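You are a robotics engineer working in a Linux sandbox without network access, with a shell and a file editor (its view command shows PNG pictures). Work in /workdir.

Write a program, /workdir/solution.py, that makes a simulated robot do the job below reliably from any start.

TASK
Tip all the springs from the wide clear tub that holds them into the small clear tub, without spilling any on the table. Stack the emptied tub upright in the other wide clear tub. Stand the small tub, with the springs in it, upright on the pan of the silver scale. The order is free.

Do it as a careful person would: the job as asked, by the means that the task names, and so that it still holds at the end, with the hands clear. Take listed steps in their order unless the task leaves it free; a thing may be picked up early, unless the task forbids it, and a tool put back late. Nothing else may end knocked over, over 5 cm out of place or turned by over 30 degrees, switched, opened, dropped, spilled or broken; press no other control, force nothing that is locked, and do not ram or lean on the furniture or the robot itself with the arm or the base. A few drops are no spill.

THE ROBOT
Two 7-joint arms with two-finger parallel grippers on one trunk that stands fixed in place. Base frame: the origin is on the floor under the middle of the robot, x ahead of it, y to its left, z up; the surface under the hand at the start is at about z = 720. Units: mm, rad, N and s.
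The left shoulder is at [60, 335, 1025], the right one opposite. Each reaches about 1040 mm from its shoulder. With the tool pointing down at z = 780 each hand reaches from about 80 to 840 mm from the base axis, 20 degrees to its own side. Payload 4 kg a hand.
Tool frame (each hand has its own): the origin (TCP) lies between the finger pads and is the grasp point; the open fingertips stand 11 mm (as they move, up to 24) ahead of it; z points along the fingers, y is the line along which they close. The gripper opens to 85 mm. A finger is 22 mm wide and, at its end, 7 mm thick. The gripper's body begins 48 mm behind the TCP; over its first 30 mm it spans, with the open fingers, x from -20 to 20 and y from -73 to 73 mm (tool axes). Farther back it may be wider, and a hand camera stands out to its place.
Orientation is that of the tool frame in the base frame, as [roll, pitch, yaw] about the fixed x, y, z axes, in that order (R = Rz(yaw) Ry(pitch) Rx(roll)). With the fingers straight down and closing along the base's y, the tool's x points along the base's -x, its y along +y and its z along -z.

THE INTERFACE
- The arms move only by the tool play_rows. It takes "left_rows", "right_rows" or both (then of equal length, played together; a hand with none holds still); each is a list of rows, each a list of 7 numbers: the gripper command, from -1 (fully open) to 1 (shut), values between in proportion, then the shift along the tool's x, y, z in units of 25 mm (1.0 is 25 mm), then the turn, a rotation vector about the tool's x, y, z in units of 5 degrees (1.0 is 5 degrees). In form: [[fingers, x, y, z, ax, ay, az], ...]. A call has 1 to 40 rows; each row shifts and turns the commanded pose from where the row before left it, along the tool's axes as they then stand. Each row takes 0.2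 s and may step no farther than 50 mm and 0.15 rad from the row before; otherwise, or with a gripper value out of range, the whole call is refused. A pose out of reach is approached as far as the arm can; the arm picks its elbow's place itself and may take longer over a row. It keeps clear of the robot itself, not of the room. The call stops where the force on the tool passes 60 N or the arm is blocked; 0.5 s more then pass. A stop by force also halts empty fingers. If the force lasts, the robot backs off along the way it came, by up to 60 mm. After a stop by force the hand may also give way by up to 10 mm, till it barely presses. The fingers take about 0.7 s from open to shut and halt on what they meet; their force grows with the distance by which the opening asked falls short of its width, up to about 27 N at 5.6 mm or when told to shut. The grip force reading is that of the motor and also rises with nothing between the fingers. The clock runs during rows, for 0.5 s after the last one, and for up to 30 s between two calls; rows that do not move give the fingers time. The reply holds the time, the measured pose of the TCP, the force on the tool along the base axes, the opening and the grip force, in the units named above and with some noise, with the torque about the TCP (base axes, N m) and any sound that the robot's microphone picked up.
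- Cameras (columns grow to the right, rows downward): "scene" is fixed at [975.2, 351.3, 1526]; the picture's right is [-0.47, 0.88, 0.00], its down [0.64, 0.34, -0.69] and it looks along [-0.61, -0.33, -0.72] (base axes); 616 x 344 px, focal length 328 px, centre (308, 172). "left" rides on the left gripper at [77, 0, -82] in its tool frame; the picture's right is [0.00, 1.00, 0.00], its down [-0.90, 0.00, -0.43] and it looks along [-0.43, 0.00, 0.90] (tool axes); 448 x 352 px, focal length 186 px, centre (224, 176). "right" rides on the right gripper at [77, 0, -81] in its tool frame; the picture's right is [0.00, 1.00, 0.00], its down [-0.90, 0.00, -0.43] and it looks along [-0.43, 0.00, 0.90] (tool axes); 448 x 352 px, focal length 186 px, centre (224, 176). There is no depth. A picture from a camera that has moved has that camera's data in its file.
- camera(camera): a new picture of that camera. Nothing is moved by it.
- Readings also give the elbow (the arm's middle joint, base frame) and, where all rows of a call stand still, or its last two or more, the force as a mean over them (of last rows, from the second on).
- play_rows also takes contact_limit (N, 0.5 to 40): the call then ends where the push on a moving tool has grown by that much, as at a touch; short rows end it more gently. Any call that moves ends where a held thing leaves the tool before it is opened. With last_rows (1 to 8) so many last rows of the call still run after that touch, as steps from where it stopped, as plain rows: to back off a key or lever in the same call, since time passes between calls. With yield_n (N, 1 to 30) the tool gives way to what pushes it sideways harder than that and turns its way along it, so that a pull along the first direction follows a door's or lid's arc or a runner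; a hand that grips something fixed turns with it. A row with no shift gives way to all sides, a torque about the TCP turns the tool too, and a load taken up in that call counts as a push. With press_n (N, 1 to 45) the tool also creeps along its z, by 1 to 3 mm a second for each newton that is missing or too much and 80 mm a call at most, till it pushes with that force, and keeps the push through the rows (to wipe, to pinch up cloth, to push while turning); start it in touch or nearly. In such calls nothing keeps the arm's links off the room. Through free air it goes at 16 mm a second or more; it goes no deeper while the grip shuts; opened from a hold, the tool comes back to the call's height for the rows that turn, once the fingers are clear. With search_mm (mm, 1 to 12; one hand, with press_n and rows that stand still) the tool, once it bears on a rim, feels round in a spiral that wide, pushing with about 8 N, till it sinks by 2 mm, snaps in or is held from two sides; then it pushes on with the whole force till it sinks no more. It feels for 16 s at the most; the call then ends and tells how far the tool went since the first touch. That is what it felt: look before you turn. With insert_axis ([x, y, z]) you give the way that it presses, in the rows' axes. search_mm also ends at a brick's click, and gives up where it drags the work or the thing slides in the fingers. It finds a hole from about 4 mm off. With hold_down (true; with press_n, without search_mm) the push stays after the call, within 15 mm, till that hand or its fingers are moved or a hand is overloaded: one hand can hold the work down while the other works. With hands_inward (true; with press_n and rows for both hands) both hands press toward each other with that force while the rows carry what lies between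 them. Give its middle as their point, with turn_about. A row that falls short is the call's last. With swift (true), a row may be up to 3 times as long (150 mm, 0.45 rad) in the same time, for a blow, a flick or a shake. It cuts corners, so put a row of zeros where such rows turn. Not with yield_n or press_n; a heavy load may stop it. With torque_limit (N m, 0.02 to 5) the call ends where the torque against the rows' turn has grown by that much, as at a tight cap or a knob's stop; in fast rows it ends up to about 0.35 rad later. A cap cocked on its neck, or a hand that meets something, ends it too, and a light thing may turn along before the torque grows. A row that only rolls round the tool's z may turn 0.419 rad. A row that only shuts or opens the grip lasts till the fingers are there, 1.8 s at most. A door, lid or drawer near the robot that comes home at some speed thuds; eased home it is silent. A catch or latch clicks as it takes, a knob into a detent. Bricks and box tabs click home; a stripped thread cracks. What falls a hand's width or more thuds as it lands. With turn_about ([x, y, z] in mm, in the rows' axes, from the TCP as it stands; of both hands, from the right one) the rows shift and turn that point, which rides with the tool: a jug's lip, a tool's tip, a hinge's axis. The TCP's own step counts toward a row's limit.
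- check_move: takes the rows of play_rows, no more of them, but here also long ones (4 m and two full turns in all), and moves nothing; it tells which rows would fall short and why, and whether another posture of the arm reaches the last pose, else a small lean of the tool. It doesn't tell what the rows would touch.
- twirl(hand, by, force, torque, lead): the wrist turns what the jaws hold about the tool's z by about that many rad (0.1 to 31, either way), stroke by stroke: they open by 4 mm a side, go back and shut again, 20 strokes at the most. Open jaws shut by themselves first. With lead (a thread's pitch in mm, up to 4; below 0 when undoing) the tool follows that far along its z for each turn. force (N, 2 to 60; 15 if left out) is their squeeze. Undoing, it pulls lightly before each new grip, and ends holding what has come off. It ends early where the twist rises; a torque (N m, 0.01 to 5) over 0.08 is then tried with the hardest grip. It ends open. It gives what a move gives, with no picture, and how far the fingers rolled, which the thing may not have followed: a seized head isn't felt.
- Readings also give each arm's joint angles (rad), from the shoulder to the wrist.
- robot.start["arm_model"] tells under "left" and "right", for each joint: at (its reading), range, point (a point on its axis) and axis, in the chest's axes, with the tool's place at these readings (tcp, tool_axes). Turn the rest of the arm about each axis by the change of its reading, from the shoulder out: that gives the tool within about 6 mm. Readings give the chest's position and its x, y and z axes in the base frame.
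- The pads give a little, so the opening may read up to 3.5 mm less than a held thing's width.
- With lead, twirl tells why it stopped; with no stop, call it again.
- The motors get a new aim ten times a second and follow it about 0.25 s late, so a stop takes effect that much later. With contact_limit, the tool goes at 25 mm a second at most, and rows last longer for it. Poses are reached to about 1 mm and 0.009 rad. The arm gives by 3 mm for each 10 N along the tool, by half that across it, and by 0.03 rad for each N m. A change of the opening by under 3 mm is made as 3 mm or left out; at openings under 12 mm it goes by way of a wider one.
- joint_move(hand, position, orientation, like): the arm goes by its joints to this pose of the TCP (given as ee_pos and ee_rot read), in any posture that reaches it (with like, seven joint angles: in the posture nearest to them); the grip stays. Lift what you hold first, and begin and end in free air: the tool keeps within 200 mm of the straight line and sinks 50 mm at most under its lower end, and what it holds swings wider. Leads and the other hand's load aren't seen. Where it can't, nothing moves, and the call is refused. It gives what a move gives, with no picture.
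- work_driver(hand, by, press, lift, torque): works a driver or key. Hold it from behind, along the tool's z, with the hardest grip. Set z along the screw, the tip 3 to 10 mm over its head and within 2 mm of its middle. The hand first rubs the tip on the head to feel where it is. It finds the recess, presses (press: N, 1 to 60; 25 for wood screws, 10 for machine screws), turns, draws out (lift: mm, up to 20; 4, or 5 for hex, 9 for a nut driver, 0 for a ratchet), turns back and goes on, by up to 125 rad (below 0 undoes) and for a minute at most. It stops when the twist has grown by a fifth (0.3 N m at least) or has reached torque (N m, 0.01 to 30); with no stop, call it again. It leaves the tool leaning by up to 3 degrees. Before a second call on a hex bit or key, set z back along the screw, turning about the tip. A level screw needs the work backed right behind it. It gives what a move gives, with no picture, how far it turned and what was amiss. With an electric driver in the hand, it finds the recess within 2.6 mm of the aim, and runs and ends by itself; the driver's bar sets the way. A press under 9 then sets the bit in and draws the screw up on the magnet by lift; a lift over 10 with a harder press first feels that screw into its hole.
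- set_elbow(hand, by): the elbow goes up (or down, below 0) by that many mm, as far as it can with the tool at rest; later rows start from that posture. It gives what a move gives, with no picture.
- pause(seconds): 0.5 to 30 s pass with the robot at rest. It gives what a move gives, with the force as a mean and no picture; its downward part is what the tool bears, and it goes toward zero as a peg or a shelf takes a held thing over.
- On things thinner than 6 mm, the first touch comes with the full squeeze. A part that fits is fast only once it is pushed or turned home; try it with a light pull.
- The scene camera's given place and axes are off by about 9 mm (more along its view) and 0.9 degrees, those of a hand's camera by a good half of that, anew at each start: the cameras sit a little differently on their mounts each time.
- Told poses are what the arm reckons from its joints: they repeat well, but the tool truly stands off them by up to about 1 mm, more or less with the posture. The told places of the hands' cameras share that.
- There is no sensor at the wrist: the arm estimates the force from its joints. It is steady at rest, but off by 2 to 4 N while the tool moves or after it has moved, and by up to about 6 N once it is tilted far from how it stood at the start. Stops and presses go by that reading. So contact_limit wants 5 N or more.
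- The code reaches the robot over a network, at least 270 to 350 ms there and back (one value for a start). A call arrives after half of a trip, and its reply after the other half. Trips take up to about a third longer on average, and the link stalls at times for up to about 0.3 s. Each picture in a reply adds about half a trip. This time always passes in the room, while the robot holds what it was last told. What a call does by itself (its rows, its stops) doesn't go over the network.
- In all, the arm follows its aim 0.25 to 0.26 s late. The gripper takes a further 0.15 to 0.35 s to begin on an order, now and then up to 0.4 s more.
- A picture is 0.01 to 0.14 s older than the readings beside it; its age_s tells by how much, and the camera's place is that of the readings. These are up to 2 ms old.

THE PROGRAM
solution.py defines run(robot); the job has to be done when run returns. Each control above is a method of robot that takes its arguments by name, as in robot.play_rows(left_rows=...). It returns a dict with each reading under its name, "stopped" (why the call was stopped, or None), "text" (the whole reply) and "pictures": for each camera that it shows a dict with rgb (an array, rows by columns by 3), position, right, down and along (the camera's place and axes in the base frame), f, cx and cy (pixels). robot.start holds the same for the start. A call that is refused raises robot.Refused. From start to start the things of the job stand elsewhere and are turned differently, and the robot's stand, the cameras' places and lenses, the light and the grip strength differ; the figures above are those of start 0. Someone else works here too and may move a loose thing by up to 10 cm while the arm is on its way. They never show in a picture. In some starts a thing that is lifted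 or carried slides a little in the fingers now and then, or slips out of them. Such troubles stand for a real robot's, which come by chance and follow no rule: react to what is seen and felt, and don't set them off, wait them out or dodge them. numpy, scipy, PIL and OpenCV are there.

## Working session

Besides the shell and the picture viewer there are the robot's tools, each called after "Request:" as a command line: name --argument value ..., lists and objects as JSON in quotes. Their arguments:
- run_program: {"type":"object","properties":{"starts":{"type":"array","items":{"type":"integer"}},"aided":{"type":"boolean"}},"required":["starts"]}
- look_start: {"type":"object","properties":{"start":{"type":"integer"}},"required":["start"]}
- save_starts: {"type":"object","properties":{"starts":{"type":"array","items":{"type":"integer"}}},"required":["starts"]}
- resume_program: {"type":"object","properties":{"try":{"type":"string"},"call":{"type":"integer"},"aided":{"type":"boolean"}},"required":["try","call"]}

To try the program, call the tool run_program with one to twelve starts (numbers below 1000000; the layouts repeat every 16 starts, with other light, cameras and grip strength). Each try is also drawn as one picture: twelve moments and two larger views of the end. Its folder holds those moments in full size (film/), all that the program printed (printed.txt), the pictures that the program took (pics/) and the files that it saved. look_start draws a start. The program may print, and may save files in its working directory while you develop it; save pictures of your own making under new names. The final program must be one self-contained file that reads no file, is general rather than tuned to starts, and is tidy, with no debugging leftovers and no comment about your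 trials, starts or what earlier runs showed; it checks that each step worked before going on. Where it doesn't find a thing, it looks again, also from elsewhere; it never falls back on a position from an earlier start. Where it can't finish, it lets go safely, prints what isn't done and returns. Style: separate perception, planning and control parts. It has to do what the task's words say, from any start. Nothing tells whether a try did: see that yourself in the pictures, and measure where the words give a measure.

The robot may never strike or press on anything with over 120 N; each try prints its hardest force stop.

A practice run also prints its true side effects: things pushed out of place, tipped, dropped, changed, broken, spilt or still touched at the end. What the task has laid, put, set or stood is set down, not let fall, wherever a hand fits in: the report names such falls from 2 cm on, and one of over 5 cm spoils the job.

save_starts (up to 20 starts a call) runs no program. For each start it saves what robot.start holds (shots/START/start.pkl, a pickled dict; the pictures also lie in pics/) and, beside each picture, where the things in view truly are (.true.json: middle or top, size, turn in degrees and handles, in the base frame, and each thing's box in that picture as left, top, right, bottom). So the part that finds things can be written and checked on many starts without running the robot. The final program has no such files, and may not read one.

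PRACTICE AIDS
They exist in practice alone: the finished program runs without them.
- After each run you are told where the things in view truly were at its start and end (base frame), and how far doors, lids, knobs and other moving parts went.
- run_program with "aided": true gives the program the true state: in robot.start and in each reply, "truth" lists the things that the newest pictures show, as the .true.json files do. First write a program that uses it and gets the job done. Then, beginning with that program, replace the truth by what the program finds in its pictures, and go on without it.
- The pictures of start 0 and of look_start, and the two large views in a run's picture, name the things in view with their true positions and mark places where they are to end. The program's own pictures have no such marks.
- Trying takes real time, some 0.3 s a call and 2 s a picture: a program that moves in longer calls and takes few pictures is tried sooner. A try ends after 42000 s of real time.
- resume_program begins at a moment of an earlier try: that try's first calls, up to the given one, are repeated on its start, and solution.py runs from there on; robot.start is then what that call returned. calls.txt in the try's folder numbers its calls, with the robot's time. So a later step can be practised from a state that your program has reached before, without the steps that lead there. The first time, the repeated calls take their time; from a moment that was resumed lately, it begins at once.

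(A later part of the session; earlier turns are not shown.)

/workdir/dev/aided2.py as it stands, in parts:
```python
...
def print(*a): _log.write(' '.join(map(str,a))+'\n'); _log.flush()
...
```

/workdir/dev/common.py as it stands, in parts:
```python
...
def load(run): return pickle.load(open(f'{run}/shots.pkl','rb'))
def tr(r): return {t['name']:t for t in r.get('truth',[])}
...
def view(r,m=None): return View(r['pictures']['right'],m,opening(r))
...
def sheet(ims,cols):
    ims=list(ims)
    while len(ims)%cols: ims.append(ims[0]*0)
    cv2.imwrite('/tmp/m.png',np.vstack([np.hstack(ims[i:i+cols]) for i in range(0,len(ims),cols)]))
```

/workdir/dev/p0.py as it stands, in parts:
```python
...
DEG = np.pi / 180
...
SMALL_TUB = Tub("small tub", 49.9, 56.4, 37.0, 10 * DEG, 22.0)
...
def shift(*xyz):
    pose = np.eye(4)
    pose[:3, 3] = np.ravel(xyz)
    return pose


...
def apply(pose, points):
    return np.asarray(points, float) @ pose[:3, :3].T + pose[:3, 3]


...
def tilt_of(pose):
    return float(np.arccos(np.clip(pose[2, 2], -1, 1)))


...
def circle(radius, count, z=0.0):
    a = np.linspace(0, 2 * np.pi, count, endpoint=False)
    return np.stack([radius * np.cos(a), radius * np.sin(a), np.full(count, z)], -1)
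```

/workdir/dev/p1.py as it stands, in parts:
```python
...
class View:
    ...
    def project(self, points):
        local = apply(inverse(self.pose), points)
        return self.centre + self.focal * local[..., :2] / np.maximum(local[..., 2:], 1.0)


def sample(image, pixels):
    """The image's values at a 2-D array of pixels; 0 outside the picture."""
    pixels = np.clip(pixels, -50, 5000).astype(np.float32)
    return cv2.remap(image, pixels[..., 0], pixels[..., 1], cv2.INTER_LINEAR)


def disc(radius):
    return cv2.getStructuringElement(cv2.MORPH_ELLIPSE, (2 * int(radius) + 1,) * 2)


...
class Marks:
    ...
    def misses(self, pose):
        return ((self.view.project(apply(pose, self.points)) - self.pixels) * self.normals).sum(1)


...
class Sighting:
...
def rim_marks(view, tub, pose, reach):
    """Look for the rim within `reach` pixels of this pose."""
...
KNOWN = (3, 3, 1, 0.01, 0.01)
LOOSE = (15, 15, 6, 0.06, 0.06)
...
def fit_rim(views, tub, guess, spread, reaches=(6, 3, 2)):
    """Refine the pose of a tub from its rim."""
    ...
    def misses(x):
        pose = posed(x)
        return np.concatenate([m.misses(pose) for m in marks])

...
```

```bash
cd /workdir && sed -n '/^11[6-9] /,$p' runs/035_start2010/log.txt | cut -c1-250 | grep -v "check_move" | head -120
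```

```text
116 weigh.set_down t 261.8 [644.2, -11.8, 800.5] F [-1.6, -0.5, 2.9] o 4.3 q [0.3, 1.0, -0.5, 1.2, 0.6, 0.9, 1.0]
117 weigh.set_down.let_go t 263.5 [644.4, -12.0, 798.7] F [-0.9, -0.1, -0.8] o 25.9 q [0.3, 1.0, -0.5, 1.2, 0.6, 0.9, 1.0]
118 weigh.set_down.let_go t 266.4 [627.2, -14.8, 887.1] F [-0.4, 0.4, -3.0] o 25.9 q [0.3, 0.9, -0.6, 1.1, 0.6, 1.1, 1.0]
119 SNAP 48 weigh clear s[578, -223, 778]/0 small p[690, 2, 766]/0 empty c[578, -223, 751]/0
   belief oth[577, -223, 783]/0 spr[577, -223, 810]/1
120 survey t 268.8 [627.1, -14.1, 979.9] F [0.6, 0.7, -3.7] o 25.9 q [0.3, 0.8, -0.6, 1.0, 0.5, 1.3, 1.1]
121 survey t 270.9 [627.2, -14.3, 979.8] F [0.7, 0.6, -3.7] o 85.1 q [0.3, 0.8, -0.6, 1.0, 0.5, 1.3, 1.1]
122 survey t 274.3 [367.0, -0.4, 1068.4] F [1.5, 0.6, -2.5] o 85.1 q [0.2, 0.5, -1.1, 1.3, 0.5, 1.5, 1.9]
123 survey t 275.4 [366.7, 0.6, 1067.3] F [0.3, 0.6, -1.3] o 85.1 q [0.2, 0.6, -1.1, 1.3, 0.5, 1.5, 1.9]
124 SNAP 49 survey clear s[578, -223, 778]/0 small p[690, 2, 766]/0 empty c[578, -223, 751]/0
   belief oth[577, -223, 783]/0 spr[577, -223, 810]/1
125 survey t 279.1 [635.5, -133.7, 987.7] F [-2.1, -0.1, -0.7] o 85.1 q [0.0, 0.9, -0.9, 0.9, 0.7, 1.6, 2.3]
126 SNAP 50 survey clear s[578, -223, 778]/0 small p[690, 2, 766]/0 empty c[578, -223, 751]/0
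   belief oth[577, -223, 783]/0 spr[577, -223, 810]/1
127 survey t 285.3 [584.7, -92.9, 1007.9] F [-0.1, 1.4, -0.9] o 85.1 q [0.3, 0.7, -0.4, 1.0, 0.3, 1.5, -0.4]
128 SNAP 51 survey clear s[578, -223, 778]/0 small p[690, 2, 766]/0 empty c[578, -223, 751]/0
   belief oth[577, -223, 783]/0 spr[577, -223, 810]/1
129 survey t 289.3 [570.2, 53.5, 977.5] F [-0.1, 0.8, 0.3] o 85.1 q [0.5, 0.9, -0.6, 0.7, 0.5, 1.6, 0.7]
130 SNAP 52 survey clear s[578, -223, 778]/0 small p[690, 2, 766]/0 empty c[578, -223, 751]/0
   belief oth[577, -223, 783]/0 spr[577, -223, 810]/1
131 survey t 292.3 [379.7, 100.0, 978.4] F [1.3, -1.1, -2.5] o 85.1 q [0.5, 0.7, -0.8, 1.2, 0.5, 1.4, 1.0]
132 SNAP 53 survey clear s[578, -223, 778]/0 small p[690, 2, 766]/0 empty c[578, -223, 751]/0
   belief oth[577, -223, 782]/0 spr[577, -226, 807]/0 sma[614, -34, 689]/84
133 weigh.pick t 301.7 [379.7, 99.9, 978.3] F [1.2, -1.1, -2.7] o 25.9 q [0.5, 0.7, -0.8, 1.2, 0.5, 1.4, 1.0]
155 survey t 310.7 [379.2, 100.8, 979.7] F [1.7, 0.6, -2.7] o 25.9 q [0.5, 0.7, -0.8, 1.2, 0.5, 1.4, 1.0]
156 survey t 312.8 [379.4, 100.7, 979.7] F [1.7, 0.6, -2.8] o 85.1 q [0.5, 0.7, -0.8, 1.2, 0.5, 1.4, 1.0]
157 survey t 316.5 [367.2, -0.4, 1068.1] F [-1.0, 1.4, -3.6] o 85.1 q [0.2, 0.6, -1.1, 1.4, 0.5, 1.5, 1.9]
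158 survey t 317.7 [366.9, 1.0, 1067.7] F [-0.7, 0.7, -2.5] o 85.1 q [0.2, 0.6, -1.1, 1.3, 0.5, 1.5, 1.9]
159 SNAP 54 survey clear s[578, -223, 778]/0 small p[690, 2, 766]/0 empty c[578, -223, 751]/0
   belief oth[577, -223, 782]/0 spr[577, -226, 807]/0 sma[614, -34, 689]/84
160 survey t 321.3 [635.8, -133.6, 988.0] F [-3.1, 0.7, -1.0] o 85.1 q [0.0, 0.9, -0.9, 0.9, 0.7, 1.6, 2.3]
161 SNAP 55 survey clear s[578, -223, 778]/0 small p[690, 2, 766]/0 empty c[578, -223, 751]/0
   belief oth[577, -223, 782]/0 spr[577, -226, 807]/0 sma[614, -34, 689]/84
162 survey t 327.7 [584.3, -92.3, 1007.8] F [1.1, 0.8, -1.8] o 85.1 q [0.3, 0.7, -0.4, 1.0, 0.2, 1.5, -0.4]
163 SNAP 56 survey clear s[578, -223, 778]/0 small p[690, 2, 766]/0 empty c[578, -223, 751]/0
   belief oth[577, -223, 782]/0 spr[577, -226, 807]/0 sma[614, -34, 689]/84
164 survey t 331.7 [569.4, 52.8, 978.0] F [-0.4, -1.3, -3.6] o 85.1 q [0.5, 0.9, -0.6, 0.7, 0.5, 1.6, 0.7]
165 SNAP 57 survey clear s[578, -223, 778]/0 small p[690, 2, 766]/0 empty c[578, -223, 751]/0
   belief oth[577, -223, 782]/0 spr[577, -226, 807]/0 sma[614, -34, 689]/84
166 survey t 334.7 [379.1, 100.0, 977.8] F [-0.2, 1.3, -1.5] o 85.1 q [0.5, 0.7, -0.8, 1.2, 0.5, 1.4, 1.0]
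167 SNAP 58 survey clear s[578, -223, 778]/0 small p[690, 2, 766]/0 empty c[578, -223, 751]/0
   belief oth[578, -223, 782]/0 spr[577, -225, 807]/1 sma[613, -34, 705]/97
168 weigh.pick t 341.9 [379.6, 100.2, 977.8] F [0.0, 1.3, -1.1] o 25.9 q [0.5, 0.7, -0.8, 1.2, 0.5, 1.4, 1.0]
171 weigh.pick t 352.5 [523.2, -91.9, 885.0] F [-0.8, -1.8, -2.4] o 25.9 q [-0.1, 2.2, -1.2, 2.4, -2.3, 2.1, 2.2] the right upper arm leant on something, up to 32 N hardest press of base, trunk or arm so far: 32 N
172 weigh.pick t 354.7 [524.4, -92.7, 876.2] F [-1.5, -1.6, -1.9] o 25.9 q [-0.2, 2.1, -1.2, 2.3, -2.3, 2.1, 2.1] the right upper arm leant on something, up to 70 N hardest press of base, trunk or arm so far: 69 N stops so far: 1 stopped in row 3 (ri
173 survey t 356.6 [524.3, -92.5, 981.1] F [0.3, -2.5, -1.7] o 25.9 q [0.0, 2.2, -1.7, 2.5, -2.4, 2.1, 2.6] the right upper arm leant on something, up to 5 N hardest press of base, trunk or arm so far: 69 N stops so far: 1
174 survey t 358.6 [524.4, -92.7, 979.9] F [-1.1, -1.9, -0.7] o 85.1 q [0.0, 2.2, -1.7, 2.5, -2.4, 2.0, 2.6] the right upper arm leant on something, up to 6 N hardest press of base, trunk or arm so far: 69 N stops so far: 1
175 survey t 368.0 [366.6, -0.3, 1068.3] F [-0.6, 1.5, -4.0] o 85.1 q [0.2, 0.6, -1.1, 1.4, 0.5, 1.5, 1.9] hardest press of base, trunk or arm so far: 69 N stops so far: 1
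176 survey t 369.1 [367.5, 0.3, 1068.0] F [-0.7, 1.5, -2.8] o 85.1 q [0.2, 0.6, -1.1, 1.3, 0.5, 1.5, 1.9] hardest press of base, trunk or arm so far: 69 N stops so far: 1
177 SNAP 59 survey clear s[578, -223, 778]/0 small p[690, 2, 766]/0 empty c[578, -223, 751]/0
   belief oth[578, -223, 782]/0 spr[577, -225, 807]/1 sma[613, -34, 705]/97
178 survey t 372.7 [635.7, -133.6, 987.8] F [-1.9, 2.1, -1.0] o 85.1 q [0.0, 0.9, -0.9, 0.9, 0.7, 1.6, 2.3] hardest press of base, trunk or arm so far: 69 N stops so far: 1
179 SNAP 60 survey clear s[578, -223, 778]/0 small p[690, 2, 766]/0 empty c[578, -223, 751]/0
   belief oth[578, -223, 782]/0 spr[577, -225, 807]/1 sma[613, -34, 705]/97
180 survey t 379.0 [584.3, -93.0, 1008.3] F [0.9, 0.5, -1.3] o 85.1 q [0.3, 0.7, -0.4, 1.0, 0.2, 1.5, -0.4] hardest press of base, trunk or arm so far: 69 N stops so far: 1
181 SNAP 61 survey clear s[578, -223, 778]/0 small p[690, 2, 766]/0 empty c[578, -223, 751]/0
   belief oth[578, -223, 782]/0 spr[577, -225, 807]/1 sma[613, -34, 705]/97
182 survey t 383.1 [570.7, 53.4, 978.3] F [0.2, -2.7, -1.5] o 85.1 q [0.5, 0.9, -0.6, 0.7, 0.5, 1.6, 0.7] hardest press of base, trunk or arm so far: 69 N stops so far: 1
183 SNAP 62 survey clear s[578, -223, 778]/0 small p[690, 2, 766]/0 empty c[578, -223, 751]/0
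   belief oth[578, -223, 782]/0 spr[577, -225, 807]/1 sma[613, -34, 705]/97
184 survey t 386.1 [378.4, 100.4, 978.4] F [1.4, 0.0, -1.6] o 85.1 q [0.5, 0.7, -0.8, 1.2, 0.5, 1.4, 1.0] hardest press of base, trunk or arm so far: 69 N stops so far: 1
185 SNAP 63 survey clear s[578, -223, 778]/0 small p[690, 2, 766]/0 empty c[578, -223, 751]/0
   belief oth[577, -223, 782]/0 spr[577, -225, 807]/0 sma[677, -85, 700]/90
186 weigh.pick t 393.4 [378.9, 100.7, 978.5] F [1.7, -0.1, -1.6] o 25.9 q [0.5, 0.7, -0.8, 1.2, 0.5, 1.4, 1.0] hardest press of base, trunk or arm so far: 69 N stops so far: 1
188 weigh.pick t 400.0 [621.9, -179.9, 836.4] F [-2.1, -3.2, 3.2] o 25.9 q [-0.9, 1.7, -1.2, 1.4, -0.1, 0.8, 2.0] hardest press of base, trunk or arm so far: 69 N stops so far: 2, the hardest at 87 N stopped in row 27 (right hand): the force on the t
189 survey t 402.3 [620.2, -184.2, 980.9] F [-2.2, -1.6, -3.0] o 25.9 q [-0.9, 1.5, -1.3, 1.5, -0.2, 0.8, 1.8] hardest press of base, trunk or arm so far: 69 N stops so far: 2, the hardest at 87 N
190 survey t 404.4 [620.3, -184.2, 980.5] F [-2.1, -1.5, -2.9] o 85.1 q [-0.9, 1.5, -1.3, 1.5, -0.2, 0.8, 1.8] hardest press of base, trunk or arm so far: 69 N stops so far: 2, the hardest at 87 N
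191 survey t 408.3 [367.5, -0.1, 1068.0] F [0.7, 2.1, -2.9] o 85.1 q [0.2, 0.6, -1.1, 1.3, 0.5, 1.5, 1.9] hardest press of base, trunk or arm so far: 69 N stops so far: 2, the hardest at 87 N
192 survey t 409.4 [366.5, -0.4, 1068.1] F [0.6, 1.8, -2.6] o 85.1 q [0.2, 0.6, -1.1, 1.4, 0.5, 1.5, 1.9] hardest press of base, trunk or arm so far: 69 N stops so far: 2, the hardest at 87 N
193 SNAP 64 survey clear s[571, -239, 775]/1 small p[690, 2, 766]/0 empty c[571, -239, 751]/0
   belief oth[577, -223, 782]/0 spr[577, -225, 807]/0 sma[677, -85, 700]/90
194 survey t 413.2 [635.6, -133.6, 988.1] F [-1.3, -0.1, -1.7] o 85.1 q [0.0, 0.9, -0.9, 0.9, 0.7, 1.6, 2.3] hardest press of base, trunk or arm so far: 69 N stops so far: 2, the hardest at 87 N
195 SNAP 65 survey clear s[571, -239, 775]/1 small p[690, 2, 766]/0 empty c[571, -239, 751]/0
   belief oth[577, -223, 782]/0 spr[577, -225, 807]/0 sma[677, -85, 700]/90
196 survey t 419.4 [583.8, -93.0, 1008.4] F [-1.1, -2.0, 0.1] o 85.1 q [0.2, 0.7, -0.4, 1.0, 0.2, 1.5, -0.4] hardest press of base, trunk or arm so far: 69 N stops so far: 2, the hardest at 87 N
197 SNAP 66 survey clear s[571, -239, 775]/1 small p[690, 2, 766]/0 empty c[571, -239, 751]/0
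   belief oth[577, -223, 782]/0 spr[577, -225, 807]/0 sma[677, -85, 700]/90
198 survey t 423.5 [570.8, 52.9, 976.8] F [-0.9, -1.1, -1.4] o 85.1 q [0.5, 0.9, -0.6, 0.7, 0.5, 1.6, 0.7] hardest press of base, trunk or arm so far: 69 N stops so far: 2, the hardest at 87 N
199 SNAP 67 survey clear s[571, -239, 775]/1 small p[690, 2, 766]/0 empty c[571, -239, 751]/0
   belief oth[577, -223, 782]/0 spr[577, -225, 807]/0 sma[677, -85, 700]/90
200 survey t 426.5 [379.6, 100.7, 979.9] F [-1.7, 1.8, -0.7] o 85.1 q [0.5, 0.7, -0.8, 1.2, 0.5, 1.4, 1.0] hardest press of base, trunk or arm so far: 69 N stops so far: 2, the hardest at 87 N
201 SNAP 68 survey clear s[571, -239, 775]/1 small p[690, 2, 766]/0 empty c[571, -239, 751]/0
   belief oth[571, -239, 782]/0 spr[571, -243, 803]/1 sma[815, 104, 816]/45
202 weigh.pick t 434.0 [379.5, 100.6, 979.1] F [-2.3, 1.6, -0.1] o 25.9 q [0.5, 0.7, -0.8, 1.2, 0.5, 1.4, 1.0] hardest press of base, trunk or arm so far: 69 N stops so far: 2, the hardest at 87 N
224 survey t 443.6 [379.4, 100.4, 980.1] F [-2.0, 1.1, -0.5] o 25.9 q [0.5, 0.7, -0.8, 1.2, 0.5, 1.4, 1.0] hardest press of base, trunk or arm so far: 69 N stops so far: 2, the hardest at 87 N
225 survey t 445.6 [379.5, 100.4, 980.2] F [-2.0, 1.1, -0.5] o 85.1 q [0.5, 0.7, -0.8, 1.2, 0.5, 1.4, 1.0] hardest press of base, trunk or arm so far: 69 N stops so far: 2, the hardest at 87 N
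226 survey t 449.4 [366.6, -0.2, 1068.2] F [-1.2, 0.2, -2.7] o 85.1 q [0.2, 0.6, -1.1, 1.4, 0.5, 1.5, 1.9] hardest press of base, trunk or arm so far: 69 N stops so far: 2, the hardest at 87 N
227 survey t 450.4 [367.6, 0.4, 1067.9] F [-1.9, 0.1, -1.1] o 85.1 q [0.2, 0.6, -1.1, 1.3, 0.5, 1.5, 1.9] hardest press of base, trunk or arm so far: 69 N stops so far: 2, the hardest at 87 N
228 SNAP 69 survey clear s[571, -239, 775]/1 small p[690, 2, 766]/0 empty c[571, -239, 751]/0
   belief oth[571, -239, 782]/0 spr[571, -243, 803]/1 sma[815, 104, 816]/45
229 survey t 454.0 [635.2, -134.1, 986.3] F [-2.3, 1.6, -0.2] o 85.1 q [0.0, 0.9, -0.9, 0.9, 0.7, 1.6, 2.3] hardest press of base, trunk or arm so far: 69 N stops so far: 2, the hardest at 87 N
230 SNAP 70 survey clear s[571, -239, 775]/1 small p[690, 2, 766]/0 empty c[571, -239, 751]/0
   belief oth[571, -239, 782]/0 spr[571, -243, 803]/1 sma[815, 104, 816]/45
231 survey t 460.2 [583.7, -93.1, 1008.9] F [-0.7, -1.0, -1.2] o 85.1 q [0.2, 0.7, -0.4, 1.0, 0.3, 1.5, -0.4] hardest press of base, trunk or arm so far: 69 N stops so far: 2, the hardest at 87 N
232 SNAP 71 survey clear s[571, -239, 775]/1 small p[690, 2, 766]/0 empty c[571, -239, 751]/0
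   belief oth[571, -239, 782]/0 spr[571, -243, 803]/1 sma[815, 104, 816]/45
233 survey t 464.3 [570.6, 53.1, 977.2] F [-0.4, -0.4, 0.3] o 85.1 q [0.5, 0.9, -0.6, 0.7, 0.5, 1.6, 0.7] hardest press of base, trunk or arm so far: 69 N stops so far: 2, the hardest at 87 N
234 SNAP 72 survey clear s[571, -239, 775]/1 small p[690, 2, 766]/0 empty c[571, -239, 751]/0
   belief oth[571, -239, 782]/0 spr[571, -243, 803]/1 sma[815, 104, 816]/45
235 survey t 467.3 [379.0, 99.9, 978.2] F [0.1, -0.3, -1.0] o 85.1 q [0.5, 0.7, -0.8, 1.2, 0.5, 1.4, 1.0] hardest press of base, trunk or arm so far: 69 N stops so far: 2, the hardest at 87 N
236 SNAP 73 survey clear s[571, -239, 775]/1 small p[690, 2, 766]/0 empty c[571, -239, 751]/0
   belief oth[570, -239, 782]/0 spr[570, -242, 804]/0 sma[805, 68, 826]/45
237 weigh.pick t 474.9 [379.2, 99.9, 978.5] F [0.1, -0.5, -1.0] o 25.9 q [0.5, 0.7, -0.8, 1.2, 0.5, 1.4, 1.0] hardest press of base, trunk or arm so far: 69 N stops so far: 2, the hardest at 87 N
259  t 484.3 [379.2, 99.8, 979.6] F [-0.2, 0.3, -1.2] o 25.9 q [0.5, 0.7, -0.8, 1.2, 0.5, 1.4, 1.0] hardest press of base, trunk or arm so far: 69 N stops so far: 2, the hardest at 87 N
260  t 487.6 [387.7, -139.5, 847.2] F [-1.2, 0.8, -0.6] o 25.9 q [-0.2, 0.7, -1.1, 2.0, 0.8, 0.9, 1.8] hardest press of base, trunk or arm so far: 69 N stops so far: 2, the hardest at 87 N
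261  t 489.6 [387.6, -139.6, 847.3] F [-0.9, 1.0, -1.7] o 85.1 q [-0.2, 0.7, -1.1, 2.0, 0.8, 0.9, 1.8] hardest press of base, trunk or arm so far: 69 N stops so far: 2, the hardest at 87 N
262 SNAP 74  clear s[571, -239, 775]/1 small p[690, 2, 766]/0 empty c[571, -239, 751]/0
   belief oth[570, -239, 782]/0 spr[570, -242, 804]/0 sma[381, -140, 776]/0 pan [690.    1.5 738. ]
```

```bash
cd /workdir && cat dev/p1.py
```

```text
# -------------------------------------------------------------- perception

class View:
    """One picture. `mount` corrects the camera's told pose, in the camera's own axes."""

    def __init__(self, picture, mount=None, opening=None):
        self.rgb = np.asarray(picture["rgb"], np.float32)
        self.focal = float(picture["f"])
        self.centre = np.array([picture["cx"], picture["cy"]]) - 0.5
        axes = np.column_stack([picture["right"], picture["down"], picture["along"]])
        self.told = shift(picture["position"]) @ turn(Rotation.from_matrix(axes).as_rotvec())
        self.mount = np.eye(4) if mount is None else mount
        self.red, self.green, self.blue = cv2.split(cv2.GaussianBlur(self.rgb, (0, 0), 0.6))
        self.paleness = (self.blue + 10) / (self.red + 10)
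        self.light = np.percentile(self.red, 90)
        self.free = np.ones(self.blue.shape, np.float32)
        if opening is not None:
            self._mask_gripper(opening)
        self.cues = cv2.merge([self.blue, self.paleness])
        self.springs = self._find_springs() * self.free
        self.clear = self.free - self.springs

    def _find_springs(self):
        """Springs lying together are bluish, glittering and not dark."""
        channels = self.paleness, self.green, self.blue
        paleness, green, blue = (cv2.blur(channel, (7, 7)) for channel in channels)
        mask = ((paleness > 1.0) & (green > 0.36 * self.light) & (green > 0.72 * blue)
                & (glitter_of(self.green, 7) > 0.025))
        return np.float32(cv2.morphologyEx(np.uint8(mask), cv2.MORPH_OPEN, disc(2)))

    def _mask_gripper(self, opening):
        """Blank out the dark pixels in the part of the picture where the fingers stand."""
        inner, outer = 0.75 * opening - 16, 0.75 * opening + 30
        half = np.array([(inner, 8), (outer, 8), (outer + 50, 50), (230, 95), (230, 180),
                         (0, 180), (0, 95), (inner, 95)])
        region = np.zeros(self.free.shape, np.uint8)
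        for side in (-1, 1):
            cv2.fillPoly(region, [np.int32(half * (side, 1) + self.centre)], 1)
        dark = (region > 0) & (self.red < 0.45 * self.light)
        self.free[cv2.dilate(dark.astype(np.uint8), np.ones((3, 3))) > 0] = 0

    @property
    def pose(self):
        return self.told @ self.mount

    def project(self, points):
        local = apply(inverse(self.pose), points)
        return self.centre + self.focal * local[..., :2] / np.maximum(local[..., 2:], 1.0)


def sample(image, pixels):
    """The image's values at a 2-D array of pixels; 0 outside the picture."""
    pixels = np.clip(pixels, -50, 5000).astype(np.float32)
    return cv2.remap(image, pixels[..., 0], pixels[..., 1], cv2.INTER_LINEAR)


def disc(radius):
    return cv2.getStructuringElement(cv2.MORPH_ELLIPSE, (2 * int(radius) + 1,) * 2)


def glitter_of(channel, size):
    """How much the pixels of a patch typically differ from their neighbours, as a share."""
    grain = np.uint8(np.minimum(4 * np.abs(channel - cv2.medianBlur(channel, 5)), 255))
    return cv2.medianBlur(grain, size) / (4 * cv2.blur(channel, (size, size)) + 80)


def level_grid(z, step, x=(120, 980), y=(-600, 500)):
    """Points that cover the work area at one height."""
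    xs, ys = np.meshgrid(np.arange(*x, step), np.arange(*y, step), indexing="ij")
    return np.stack([xs, ys, np.full(xs.shape, z)], -1)


def line_strength(middle, one, other, floor):
    """By what share a line's middle stands out over both of its sides."""
    flank = 0.7 * np.maximum(one, other) + 0.3 * np.minimum(one, other)
    return (middle - flank) / (middle + floor)


@dataclass
class Marks:
    """Where a view shows a rim: the rim's points, their pixels and the normals there."""
    view: View
    points: np.ndarray
    pixels: np.ndarray
    normals: np.ndarray
    in_sight: int

    def misses(self, pose):
        return ((self.view.project(apply(pose, self.points)) - self.pixels) * self.normals).sum(1)


@dataclass
class Sighting:
    pose: np.ndarray
    support: float      # share of the rim in sight that is confirmed
    in_sight: float     # share of the rim that is in sight
    miss: float         # mean distance of the marks from the rim, in pixels

    @property
    def sure(self):
        return self.support > 0.7 and self.in_sight > 0.4

    @property
    def merit(self):
        return self.support * min(1.0, 0.5 + self.in_sight) - 0.1 * self.miss


RIM_POINTS = 120


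def rim_strength(view, pixels, tangent, side):
    """How much these pixels look like a rim, a line bluer than its sides, and whether they
    are in sight. `side` leads from the line's middle to beside it."""
    def value(at):
        return sum(sample(view.cues, at + k * tangent) for k in (-1.2, 0, 1.2)) / 3

    middle = (value(pixels - 0.2 * side) + value(pixels + 0.2 * side)) / 2
    cues = line_strength(middle, value(pixels - side), value(pixels + side), np.array([20, 0.1]))
    strength = np.maximum(cues[..., 0], np.minimum(cues[..., 1], 0.04 + 0.1 * cues[..., 1]))
    free = np.minimum(sample(view.clear, pixels - side), sample(view.clear, pixels + side)) > 0.99
    bright = middle[..., 0] > 0.3 * view.light
    return np.where(free & bright, strength, 0), free


def rim_marks(view, tub, pose, reach):
    """Look for the rim within `reach` pixels of this pose."""
    ring = circle(tub.radius, RIM_POINTS)
    line = view.project(apply(pose, ring))
    tangent = unit(np.roll(line, -1, 0) - np.roll(line, 1, 0))
    normal = tangent[:, ::-1] * (1, -1)
    depth = np.maximum(apply(inverse(view.pose) @ pose, ring)[:, 2], 40)
    side = normal * (1.6 + BEAD * view.focal / depth)[:, None]
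    offsets = np.arange(-reach, reach + 0.1, 0.25)
    pixels = line[:, None] + offsets[:, None] * normal[:, None]
    strength, free = rim_strength(view, pixels, tangent[:, None], side[:, None])
    strength *= 1 - 0.3 * (offsets / (reach + 2)) ** 2
    in_sight = free.mean(1) > 0.6
    rows, best = np.arange(RIM_POINTS), strength.argmax(1)
    good = in_sight & (strength[rows, best] > 0.015) & (best > 0) & (best < len(offsets) - 1)
    return Marks(view, ring[good], pixels[rows, best][good], normal[good], int(in_sight.sum()))


def robust_solve(misses, start, spread, tolerance, rounds=3):
    """Parameters near 0 (within about `spread`) that make most of the misses small."""
    x, spread = np.array(start, float), np.asarray(spread, float)
    for _ in range(rounds):
        miss = misses(x)
        slopes = 100 * np.column_stack([misses(x + step) - miss for step in np.diag(spread / 100)])
        weighted = slopes.T / (1 + (miss / tolerance) ** 2) ** 2
        curvature = weighted @ slopes + np.eye(len(x))
        x -= spread * np.linalg.solve(curvature, weighted @ miss + x / spread)
    return x


STANDING = (15, 15, 0.3, 0.002, 0.002)    # how far a guess may be off: shifts, then tilts
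KNOWN = (3, 3, 1, 0.01, 0.01)
LOOSE = (15, 15, 6, 0.06, 0.06)
HELD = (0.7, 5, 5, 0.08, 0.08)            # the same, about the pinched point of the rim


def fit_rim(views, tub, guess, spread, reaches=(6, 3, 2)):
    """Refine the pose of a tub from its rim."""
    pivot = shift(tub.radius if spread is HELD else 0, 0, 0)
    before, after = guess @ pivot, inverse(pivot)

    def posed(x):
        return before @ nudge(np.append(x, 0)) @ after

    def misses(x):
        pose = posed(x)
        return np.concatenate([m.misses(pose) for m in marks])

    x = np.zeros(5)
    for reach in reaches:
        marks = [rim_marks(view, tub, posed(x), reach) for view in views]
        x = robust_solve(misses, x, spread, 0.7 * reach)
    miss, in_sight = np.abs(misses(x)), sum(m.in_sight for m in marks)
    return Sighting(posed(x), (miss < 1.0).sum() / max(in_sight, 1),
                    max(m.in_sight for m in marks) / RIM_POINTS, miss.mean() if miss.size else 9.0)


def rim_candidates(view, radius, z, count=4, step=2.0):
    """Middles of the likeliest level rings of this radius at this height."""
    grid = level_grid(z, step)
    pixels = view.project(grid)
    blue, clear = sample(view.blue, pixels), np.float32(sample(view.clear, pixels) > 0.99)
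    blue, clear = cv2.GaussianBlur(blue, (0, 0), 0.7), cv2.erode(clear, np.ones((5, 5)))

    def moved(image, by):
        matrix = np.float32([[1, 0, -by[1] / step], [0, 1, -by[0] / step]])
        return cv2.warpAffine(image, matrix, image.shape[::-1])

    votes, seen = np.zeros_like(blue), np.zeros_like(blue)
    for way in circle(1.0, 48)[:24]:
        line = line_strength(blue, moved(blue, 6 * way), moved(blue, -6 * way), 20)
        line = cv2.dilate(np.clip(line / 0.06, 0, 1), np.ones((2, 2))) * clear
        for side in (-radius, radius):
            votes += moved(line, side * way)
            seen += moved(clear, side * way)
    score = cv2.GaussianBlur(votes / np.maximum(seen, 30), (0, 0), 0.7)
    middles = []
    for _ in range(count):
        row, column = np.unravel_index(score.argmax(), score.shape)
        if score[row, column] > 0.25:
            middles.append(grid[row, column])
        cv2.circle(score, (int(column), int(row)), int(12 / step), 0, -1)
    return middles


def spring_share(view, tub, pose):
    """Share of a tub's floor, as far as it is in sight, that shows springs."""
    floor = np.array([circle(r * tub.foot_radius, 24, 8 - tub.height) for r in (0.25, 0.5, 0.75)])
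    pixels = view.project(apply(pose, floor))
    return sample(view.springs, pixels).sum() / max(sample(view.free, pixels).sum(), 20)


def fit_standing(view, tub, guess, reaches=(6, 3, 2)):
    """Fit a tub that stands as guessed or, if that suits the picture better, askew."""
    as_guessed = fit_rim([view], tub, guess, STANDING, reaches)
    if as_guessed.support > 0.85:
        return as_guessed
    askew = fit_rim([view], tub, as_guessed.pose, LOOSE, (6, 4, 3, 2))
    return askew if askew.support > max(0.85, as_guessed.support + 0.1) else as_guessed


def find_tub(views, tub, foot_heights=(TABLE_Z,), filled=None, taken=(), last=None):
    """The pose of this tub on which the views agree best, or None.

    `filled` says whether it must show springs; `taken` lists the poses of other tubs. Of two
    tubs that look alike, the one at the `last` pose of this tub is preferred.
    """
    found = []
    for view, foot_z in product(views, foot_heights):
        for middle in rim_candidates(view, tub.radius, foot_z + tub.height):
            seen = fit_standing(view, tub, shift(middle), (4, 3, 2))
            if (seen.sure and filled in (None, spring_share(view, tub, seen.pose) > 0.4)
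                    and all(distance(seen.pose, other) > 15 for other in taken)
                    and not any(v is view and distance(seen.pose, s.pose) < 5 for v, s in found)):
                found.append((view, seen))

    def backing(seen):
        unmoved = last is not None and distance(seen.pose, last) < 8
        agreeing = sum(s.merit for _, s in found if distance(s.pose, seen.pose) < 8)
        return 3 * unmoved + seen.merit + agreeing

    return max((seen for _, seen in found), key=backing).pose if found else None


def confirmed(views, tub, pose):
    """Whether two views, or the only one that has it in sight, show this rim at this pose."""
    fits = [fit_rim([view], tub, pose, KNOWN, (3, 2)) for view in views]
    agreeing = sum(seen.sure and distance(seen.pose, pose) < 6 for seen in fits)
    return agreeing >= np.clip(sum(seen.in_sight > 0.4 for seen in fits), 1, 2)


def rim_votes(views, points):
    """For each point, how well the views agree that it lies on a rim, from 0 to 1."""
    votes, seen = 0, 0
    for view in views:
        pixels = np.float32(np.dstack(np.indices(view.blue.shape)[::-1]))
        strength = np.max([rim_strength(view, pixels, way[:2], 2.7 * np.cross(way, UP)[:2])[0]
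                           for way in circle(1.0, 12)[:6]], 0)
        at = view.project(points.reshape(len(points), -1, 3))
        votes += sample(np.clip(strength / 0.04 - 0.5, 0, 1), at)
        seen += sample(view.clear, at)
    return (votes / np.maximum(seen, 2.5)).reshape(points.shape[:-1])


def rings_through(points, radius):
    """Poses, z upward, of the rings of about this radius through many triples of the points."""
    a, b, c = np.random.default_rng(0).choice(points, (3, 200000))
    u, v = b - a, c - a
    normal = np.cross(u, v)
    uu, vv, nn = ((w ** 2).sum(1, keepdims=True) for w in (u, v, normal))
    to_middle = np.cross(uu * v - vv * u, normal) / (2 * nn + 1)
    fitting = np.abs(np.linalg.norm(to_middle, axis=1) - radius) < 2.5
    axes = unit(np.where(normal[:, 2:] < 0, -normal, normal))
    return [leaning(*ring) for ring in zip((a + to_middle)[fitting], axes[fitting])]


def find_fallen(views, tub, near, others, step=3.0):
    """The pose of a tub that leans or rests on something near this pose, or None."""
    corner = np.array([near[0, 3] - 60 * step, near[1, 3] - 60 * step, TABLE_Z + 12])
    points = corner + step * np.moveaxis(np.indices((120, 120, 48)), 0, -1)
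    votes = rim_votes(views, points)
    for other, pose in others:
        x, y, z = np.moveaxis(apply(inverse(pose), points), -1, 0)
        votes[np.hypot(np.hypot(x, y) - other.radius, z) < 10] = 0
    likeliest = points.reshape(-1, 3)[np.argsort(votes.ravel())[-4000:]]
    ring = circle(tub.radius, 48)

    def score(pose):
        cells = np.rint((apply(pose, ring) - corner) / step).astype(int)
        return votes.ravel()[np.ravel_multi_index(cells.T, votes.shape, "clip")].mean()

    for guess in sorted(rings_through(likeliest, tub.radius), key=score, reverse=True)[:8]:
        pose = fit_rim(views, tub, guess, LOOSE, (4, 3, 2)).pose
        if score(pose) > 0.35 and confirmed(views, tub, pose):
            return pose
    return None


def springs_left(views, tub, poses):
    """Whether springs lie on the low side of a tipped tub. They glitter at the same pixels
    in all views, while the room behind them passes by."""
    low_side = np.concatenate([circle(tub.radius, 48), circle(tub.foot_radius, 48, -tub.height)])
    low_side = low_side[low_side[:, 0] < -20]
    glitter = []
    for view, pose in zip(views, poses):
        outline = cv2.convexHull(np.int32(view.project(apply(pose, low_side))))
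        inside = cv2.fillConvexPoly(np.zeros_like(view.free), outline, 1)
        glitter.append(glitter_of(view.blue, 9) * view.free * inside)
    return (np.min(glitter, 0) > 0.035).sum() > 30


def find_held(view, tub, expected):
    """The tub in the fingers, which may have slid or swung from where it is expected."""
    best = fit_rim([view], tub, expected, HELD)
    if best.support < 0.85:
        pivot = shift(tub.radius, 0, 0)
        slides, rolls, pitches = (0, -7, -14, 7), (0, -7, 7, -14, 14), (0, -5, 5, -10, 10)
        for slide, roll, pitch in product(slides, rolls, pitches):
            moved = pivot @ nudge([0, 0, slide, roll * DEG, pitch * DEG, 0]) @ inverse(pivot)
            other = fit_rim([view], tub, expected @ moved, HELD, (10, 6, 3, 2))
            if other.merit > best.merit + 0.03:
                best = other
            if best.support > 0.9 and best.sure:
                break
    return best


FINGERTIP = np.array([(11, 49.0, -1), (11, 49.0, 6.5), (11, 42.0, 6.5), (-11, 42.0, 6.5),
                      (-11, 42.0, -8)])     # outline of an open fingertip, seen from its camera


def fingertip_marks(views, tool):
    """The corners of both open fingertips (base frame, as in views[0]) and their pixels."""
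    backdrop = np.max([view.red - view.blue for view in views], 0)
    steps = np.arange(-20, 20.1, 0.25)
    shifts = np.stack(np.meshgrid(steps, steps), -1).reshape(-1, 1, 2)
    points, pixels = [], []
    for side in (1, -1):
        corners = apply(tool, FINGERTIP * (1, side, 1))
        outline = views[0].project(corners)
        contrast = 0
        for a, b in zip(outline, outline[1:]):
            edge, out = shifts + np.linspace(a, b, 8)[1:-1], side * unit(b - a)[::-1] * (-1, 1)
            contrast += (sample(backdrop, edge + out) - sample(backdrop, edge - out)).sum(1)
        points.append(corners)
        pixels.append(outline + shifts[contrast.argmax()])
    return np.concatenate(points), np.concatenate(pixels)


def calibrate_mount(views, tool):
    """How the hand camera truly sits, from views with open fingers; `tool` is views[0]'s.

    The fingertips fix its place. The rims, which must agree between the views, fix its aim.
    """
    spread, x, marks = [5, 5, 5, 0.01, 0.01, 0.01], np.zeros(6), []

    def remount(x):
        for view in views:
            view.mount = nudge(x)

    def misses(x):
        remount(x)
        fingers = (views[0].project(corners) - pixels).ravel()
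        return np.concatenate([fingers] * 8 + [m.misses(posed(x, i)) for i, m in marks])

    def posed(x, i):
        return shift(x[6 + 2 * i], x[7 + 2 * i], 0) @ tubs[i][1]

    for _ in range(2):
        remount(x)
        corners, pixels = fingertip_marks(views, tool)
        x = robust_solve(misses, x, spread, 50)
    remount(x)
    found = [(tub, find_tub(views, tub, filled=tub is SPRING_TUB)) for tub in TUBS]
    tubs = [(tub, pose) for tub, pose in found if pose is not None]
    x, spread = np.append(x, np.zeros(2 * len(tubs))), spread + [10] * (2 * len(tubs))
    for tolerance in (4, 2, 1):
        marks = []
        for (i, (tub, _)), view in product(enumerate(tubs), views):
            sighting = fit_rim([view], tub, posed(x, i), STANDING)
            if sighting.sure:
                marks.append((i, rim_marks(view, tub, sighting.pose, 2)))
        x = robust_solve(misses, x, spread, tolerance)
        remount(x)
    return nudge(x)


def find_pan(view, step=1.5):
    """The pose of the scale's pan, its x toward the display, or None. The scale is a grey
    slab of known size on the table."""
    grid = level_grid(TABLE_Z + SCALE_HEIGHT, step)
    pixels = view.project(grid)
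    paleness, green = sample(view.paleness, pixels), sample(view.green, pixels)
    free = sample(view.free, pixels) > 0.99
    slabs = []
    for level in (0.6, 0.67, 0.74, 0.81, 0.88, 0.95):
        grey = np.uint8(free & (paleness > level) & (paleness < 1.45))
        grey = cv2.morphologyEx(grey, cv2.MORPH_OPEN, disc(12 / step))
        for contour in cv2.findContours(grey, cv2.RETR_EXTERNAL, cv2.CHAIN_APPROX_NONE)[0]:
            outline = np.float32(grid[contour[:, 0, 1], contour[:, 0, 0], :2])
            middle, sides, angle = cv2.minAreaRect(outline)
            error = np.abs(np.sort(sides)[::-1] - SCALE_SIZE).max()
            if error < 10 and cv2.contourArea(outline) > 0.92 * sides[0] * sides[1]:
                slabs.append((error, middle, (angle + 90 * (sides[0] < sides[1])) * DEG))
    if not slabs:
        return None
    _, middle, angle = min(slabs)
    slab = shift(*middle, TABLE_Z + SCALE_HEIGHT) @ turn(0, 0, angle)
    local = apply(inverse(slab), grid)
    inside = (np.abs(local[..., :2]) < np.array(SCALE_SIZE) / 2 - 10).all(-1)
    ink = cv2.morphologyEx(green, cv2.MORPH_BLACKHAT, disc(12 / step)) / (green + 20)
    ends = [(ink[inside & (side * local[..., 0] > 50)] ** 2).sum() for side in (1, -1)]
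    return slab @ turn(0, 0, 0 if ends[0] > ends[1] else np.pi) @ shift(-PAN_SHIFT, 0, 0)


def scale_moved(view, pan):
    """Whether a side of the scale is missing where this pose of its pan puts it."""
    along = np.linspace(-0.8, 0.8, 24)[None, :, None]
    for out in circle(1.0, 4):
        edge = (out + along * np.cross(UP, out)) * (*SCALE_SIZE, 0) / 2 + (PAN_SHIFT, 0, 0)
        inner, outer = (view.project(apply(pan, edge + by * out)) for by in (-16, 22))
        in_sight = np.minimum(sample(view.clear, inner), sample(view.clear, outer)) > 0.99
        contrast = (sample(view.paleness, inner) - sample(view.paleness, outer))[in_sight]
        if contrast.size >= 3 and np.percentile(contrast, 75) < 0.15:
            return True
    return False
```

```bash
cd /workdir/dev && cat > t16.py <<'E'
from common import *
ims=[]
for run,ks in (('../runs/035_start2010',[47,48,49,50,51,52]),('../runs/035_start101',None)):
    S=load(run)
    if ks is None:
        k=[i for i,s in enumerate(S) if s['label']=='weigh'][0]; ks=list(range(k-1,k+5))
    for k in ks:
        r=S[k]; v=view(r,r['mount']); t=tr(r).get('small packing tub')
        P=shift(*t['centre'][:2],t['centre'][2]-28+56.4)
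        s=fit_rim([v],SMALL_TUB,P,KNOWN,(3,2))
        s2=fit_rim([v],SMALL_TUB,P,LOOSE,(8,5,3,3,2))
        print(run[-5:],k,r['label'],'light',v.light,'known',round(s.support,2),round(s.in_sight,2),(s.pose-P)[:3,3],'loose',round(s2.support,2),(s2.pose-P)[:3,3],tilt_of(s2.pose)/DEG)
        c=v.project(P[:3,3]); im=v.rgb[...,::-1].astype(np.uint8)
        M=np.float32([[3,0,200-3*c[0]],[0,3,200-3*c[1]]]); im=cv2.warpAffine(im,M,(400,400),flags=cv2.INTER_CUBIC)
        m=rim_marks(v,SMALL_TUB,s.pose,2)
        for p in m.pixels: cv2.circle(im,tuple(int(a) for a in (p-c)*3+200),1,(0,0,255),-1)
        ims.append(im)
sheet(ims,4)
E
python3 t16.py
```

```text
t2010 47 weigh.set_down.check_hold light 241.28165 known 1.0 0.44 [-0.72  0.69  0.04] loose 1.0 [ 0.82  0.59 -1.1 ] 0.7926378350107623
t2010 48 weigh light 253.56403 known 0.77 0.54 [ 0.21  0.46 -0.36] loose 0.82 [ 1.9   0.4  -1.44] 2.076539036207913
t2010 49 survey light 248.52136 known 0.95 0.67 [ 1.38 -0.16 -0.23] loose 0.68 [ 2.57 -0.1  -6.25] 7.684058928299696
t2010 50 survey light 250.89578 known 0.64 0.71 [ 0.76  0.78 -0.18] loose 0.58 [-6.43 -1.97 14.94] 4.88624331750785
t2010 51 survey light 254.41779 known 0.16 0.73 [-0.12  1.05  0.45] loose 0.07 [13.93  3.5   0.73] 0.21929001868143957
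t2010 52 survey light 254.63654 known 0.44 0.72 [-0.37  0.04 -0.25] loose 0.6 [ 3.21 -2.33 -2.52] 4.789831587749141
rt101 47 weigh.set_down.check_hold light 215.29056 known 0.98 0.46 [-1.35  1.13 -0.46] loose 0.98 [-1.35  1.15 -0.77] 0.4736094833009624
rt101 48 weigh light 247.29443 known 0.71 0.76 [-0.15  0.85 -0.71] loose 0.71 [-2.98  1.24  6.19] 5.17445058560938
rt101 49 survey light 220.8399 known 0.82 0.7 [-0.12  0.72 -0.7 ] loose 0.87 [ 8.36  0.02 -7.4 ] 1.3000308144075237
rt101 50 survey light 210.82607 known 0.94 0.74 [ 0.02  0.81 -0.57] loose 0.95 [ 1.04  1.15 -2.05] 0.8929789342255702
rt101 51 survey light 249.10287 known 0.17 0.54 [3.59 0.93 0.01] loose 0.15 [12.45  6.89  1.19] 0.6612413980969739
rt101 52 survey light 242.76318 known 0.78 0.56 [-0.35  1.32 -0.42] loose 0.76 [-4.96  4.46  2.11] 5.014308889471047
```

View /tmp/m.png

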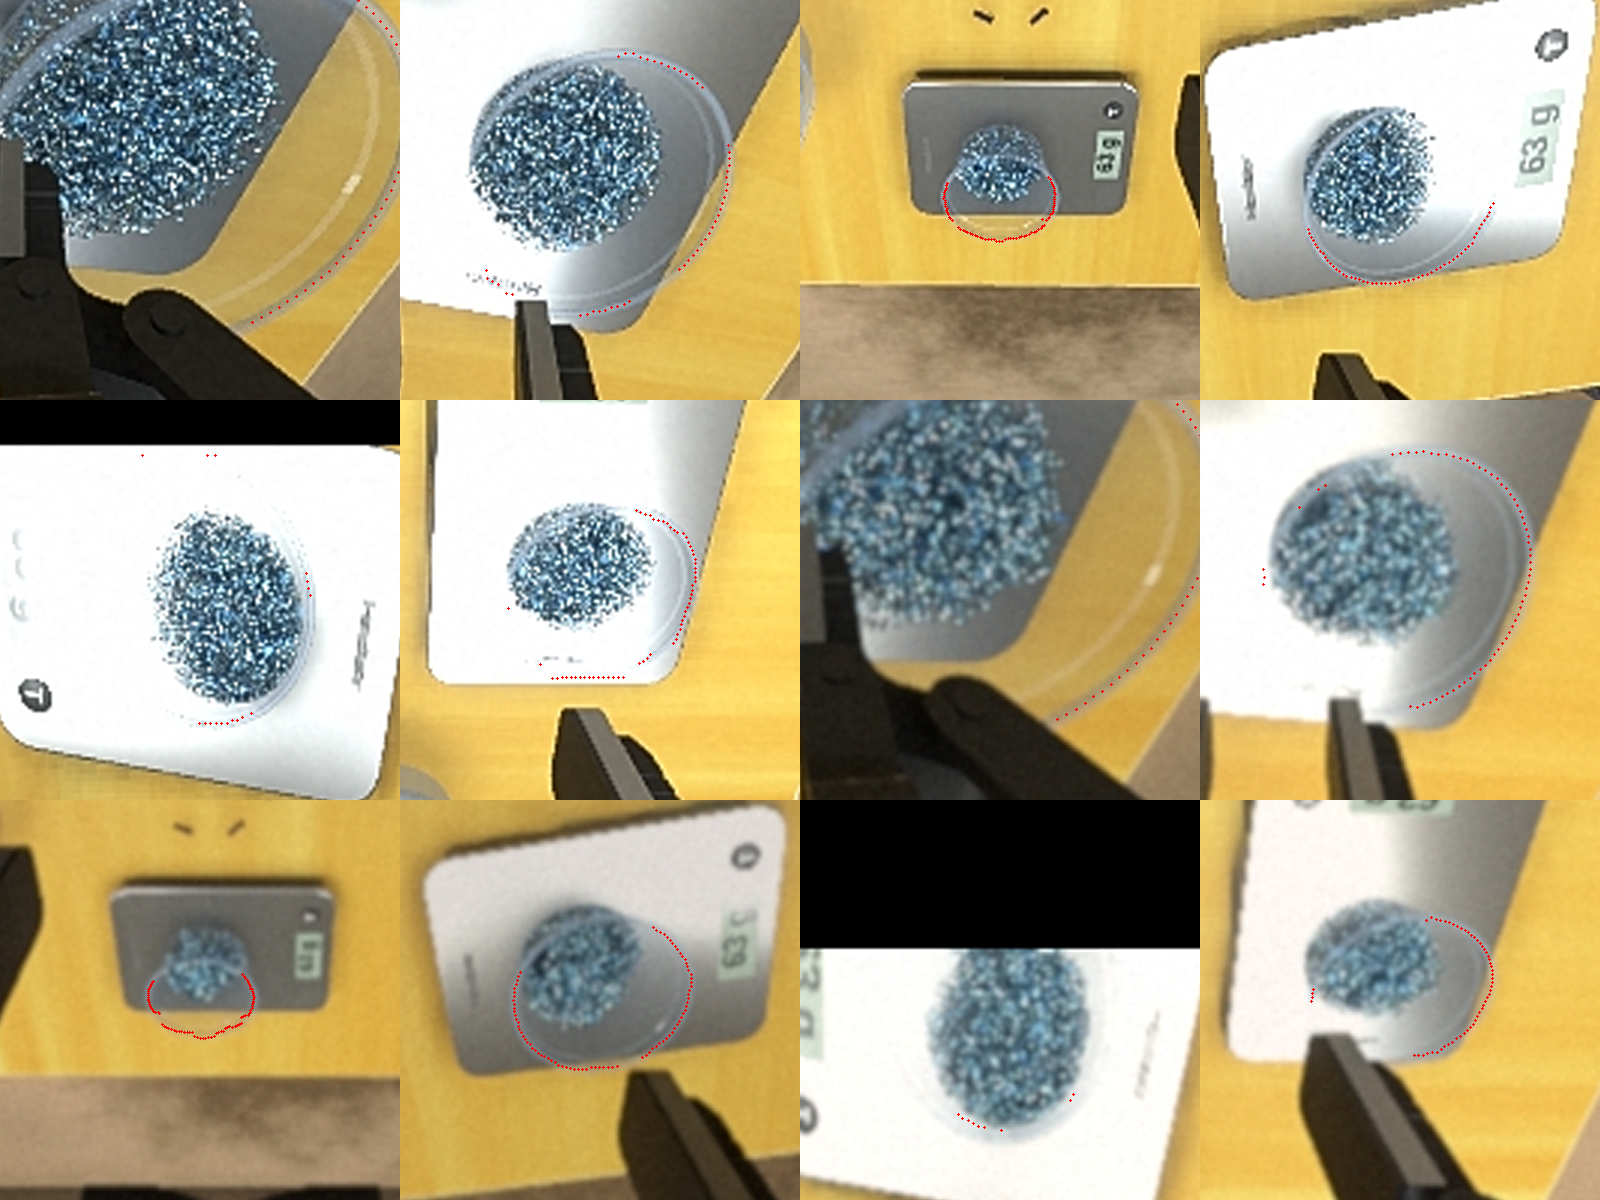

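```bash
cd /workdir/dev && cat > cache_end.py <<'E'
from common import *
out=[]
for run in sorted(glob.glob('../runs/*')):
    if not os.path.exists(run+'/shots.pkl'): continue
    try: S=load(run)
    except Exception as e: continue
    for k,r in enumerate(S):
        if 'mount' not in r or r['mount'] is None or 'right_opening' not in r: continue
        t=tr(r).get('small packing tub')
        if t is None or r.get('held') or abs(t['centre'][2]-766)>2 or t['tilt']>2: continue
        r=dict(r); r['run']=run[8:]; r['k']=k; out.append(r)
pickle.dump(out,open('/tmp/onpan.pkl','wb')); print(len(out),sum(r['label']=='weigh' for r in out))
E
python3 cache_end.py; cat > t17.py <<'E'
from common import *
S=pickle.load(open('/tmp/onpan.pkl','rb'))
rows=[];res=[]
for r in S:
    v=view(r,r['mount']); t=tr(r)['small packing tub']; P=shift(*t['centre'][:2],738+56.4)
    s=fit_rim([v],SMALL_TUB,P,KNOWN,(3,2)); s2=fit_rim([v],SMALL_TUB,P,LOOSE,(8,5,3,3,2))
    res.append((r['label'],s.support,s2.support,s2.in_sight,tilt_of(s2.pose)/DEG,r['run']))
    ring=circle(SMALL_TUB.radius,120); px=v.project(apply(s.pose,ring))[None]
    m=rim_marks(v,SMALL_TUB,s.pose,2); ok=np.abs(m.misses(s.pose))<1
    hit=np.array([(np.abs(m.points[ok]-p).sum(1)<.01).any() for p in ring])
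    vis=sample(cv2.erode(v.clear,disc(3)),px)[0]>.99
    b=cv2.blur(v.blue,(7,7)); top=b.max()
    bb=sample(cv2.dilate(b,disc(4)),px)[0]
    rows+=list(zip(bb[vis],(bb/top)[vis],(bb/v.light)[vis],hit[vis]))
rows=np.array(rows)
for c,edges in ((0,[0,120,150,170,180,190,200,210,220,230,240,256]),(1,[0,.6,.7,.8,.85,.9,.93,.96,.98,1.01]),(2,[0,.6,.7,.8,.85,.9,.95,1,1.1,2])):
    print(c,[(a,int(((rows[:,c]>=a)&(rows[:,c]<b)).sum()),round(float(rows[(rows[:,c]>=a)&(rows[:,c]<b),3].mean()),2)) for a,b in zip(edges,edges[1:])])
w=[x for x in res if x[0]=='weigh']
print('known',np.sort([x[1] for x in w])[:20]); print('loose',np.sort([x[2] for x in w])[:20]); print('sight',np.sort([x[3] for x in w])[:20]); print('tilt',np.sort([x[4] for x in w])[-20:])
E
python3 t17.py
```

```text
248 94
0 [(0, 1910, 0.98), (120, 4283, 0.95), (150, 1926, 0.98), (170, 681, 0.95), (180, 516, 0.94), (190, 460, 0.83), (200, 337, 0.79), (210, 284, 0.69), (220, 418, 0.44), (230, 576, 0.3), (240, 3235, 0.2)]
1 [(0, 5086, 0.97), (0.6, 2665, 0.97), (0.7, 1673, 0.93), (0.8, 596, 0.88), (0.85, 393, 0.75), (0.9, 175, 0.68), (0.93, 225, 0.47), (0.96, 324, 0.36), (0.98, 3489, 0.17)]
2 [(0, 4885, 0.98), (0.6, 2712, 0.94), (0.7, 1610, 0.96), (0.8, 503, 0.93), (0.85, 355, 0.82), (0.9, 393, 0.59), (0.95, 1079, 0.37), (1, 2147, 0.16), (1.1, 942, 0.2)]
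known [0.16 0.65 0.68 0.7  0.7  0.71 0.71 0.72 0.72 0.72 0.72 0.73 0.74 0.74 0.74 0.74 0.74 0.74 0.75 0.75]
loose [0.5  0.71 0.71 0.74 0.75 0.76 0.76 0.76 0.76 0.77 0.77 0.77 0.77 0.77 0.78 0.78 0.78 0.78 0.78 0.78]
sight [0.55 0.57 0.57 0.58 0.58 0.58 0.59 0.59 0.6  0.6  0.6  0.6  0.61 0.61 0.62 0.62 0.62 0.62 0.62 0.62]
tilt [3.04 3.25 3.3  3.38 3.42 3.43 3.44 3.56 3.63 3.87 3.94 4.13 4.14 4.16 4.65 5.17 5.21 5.26 5.79 5.95]
```

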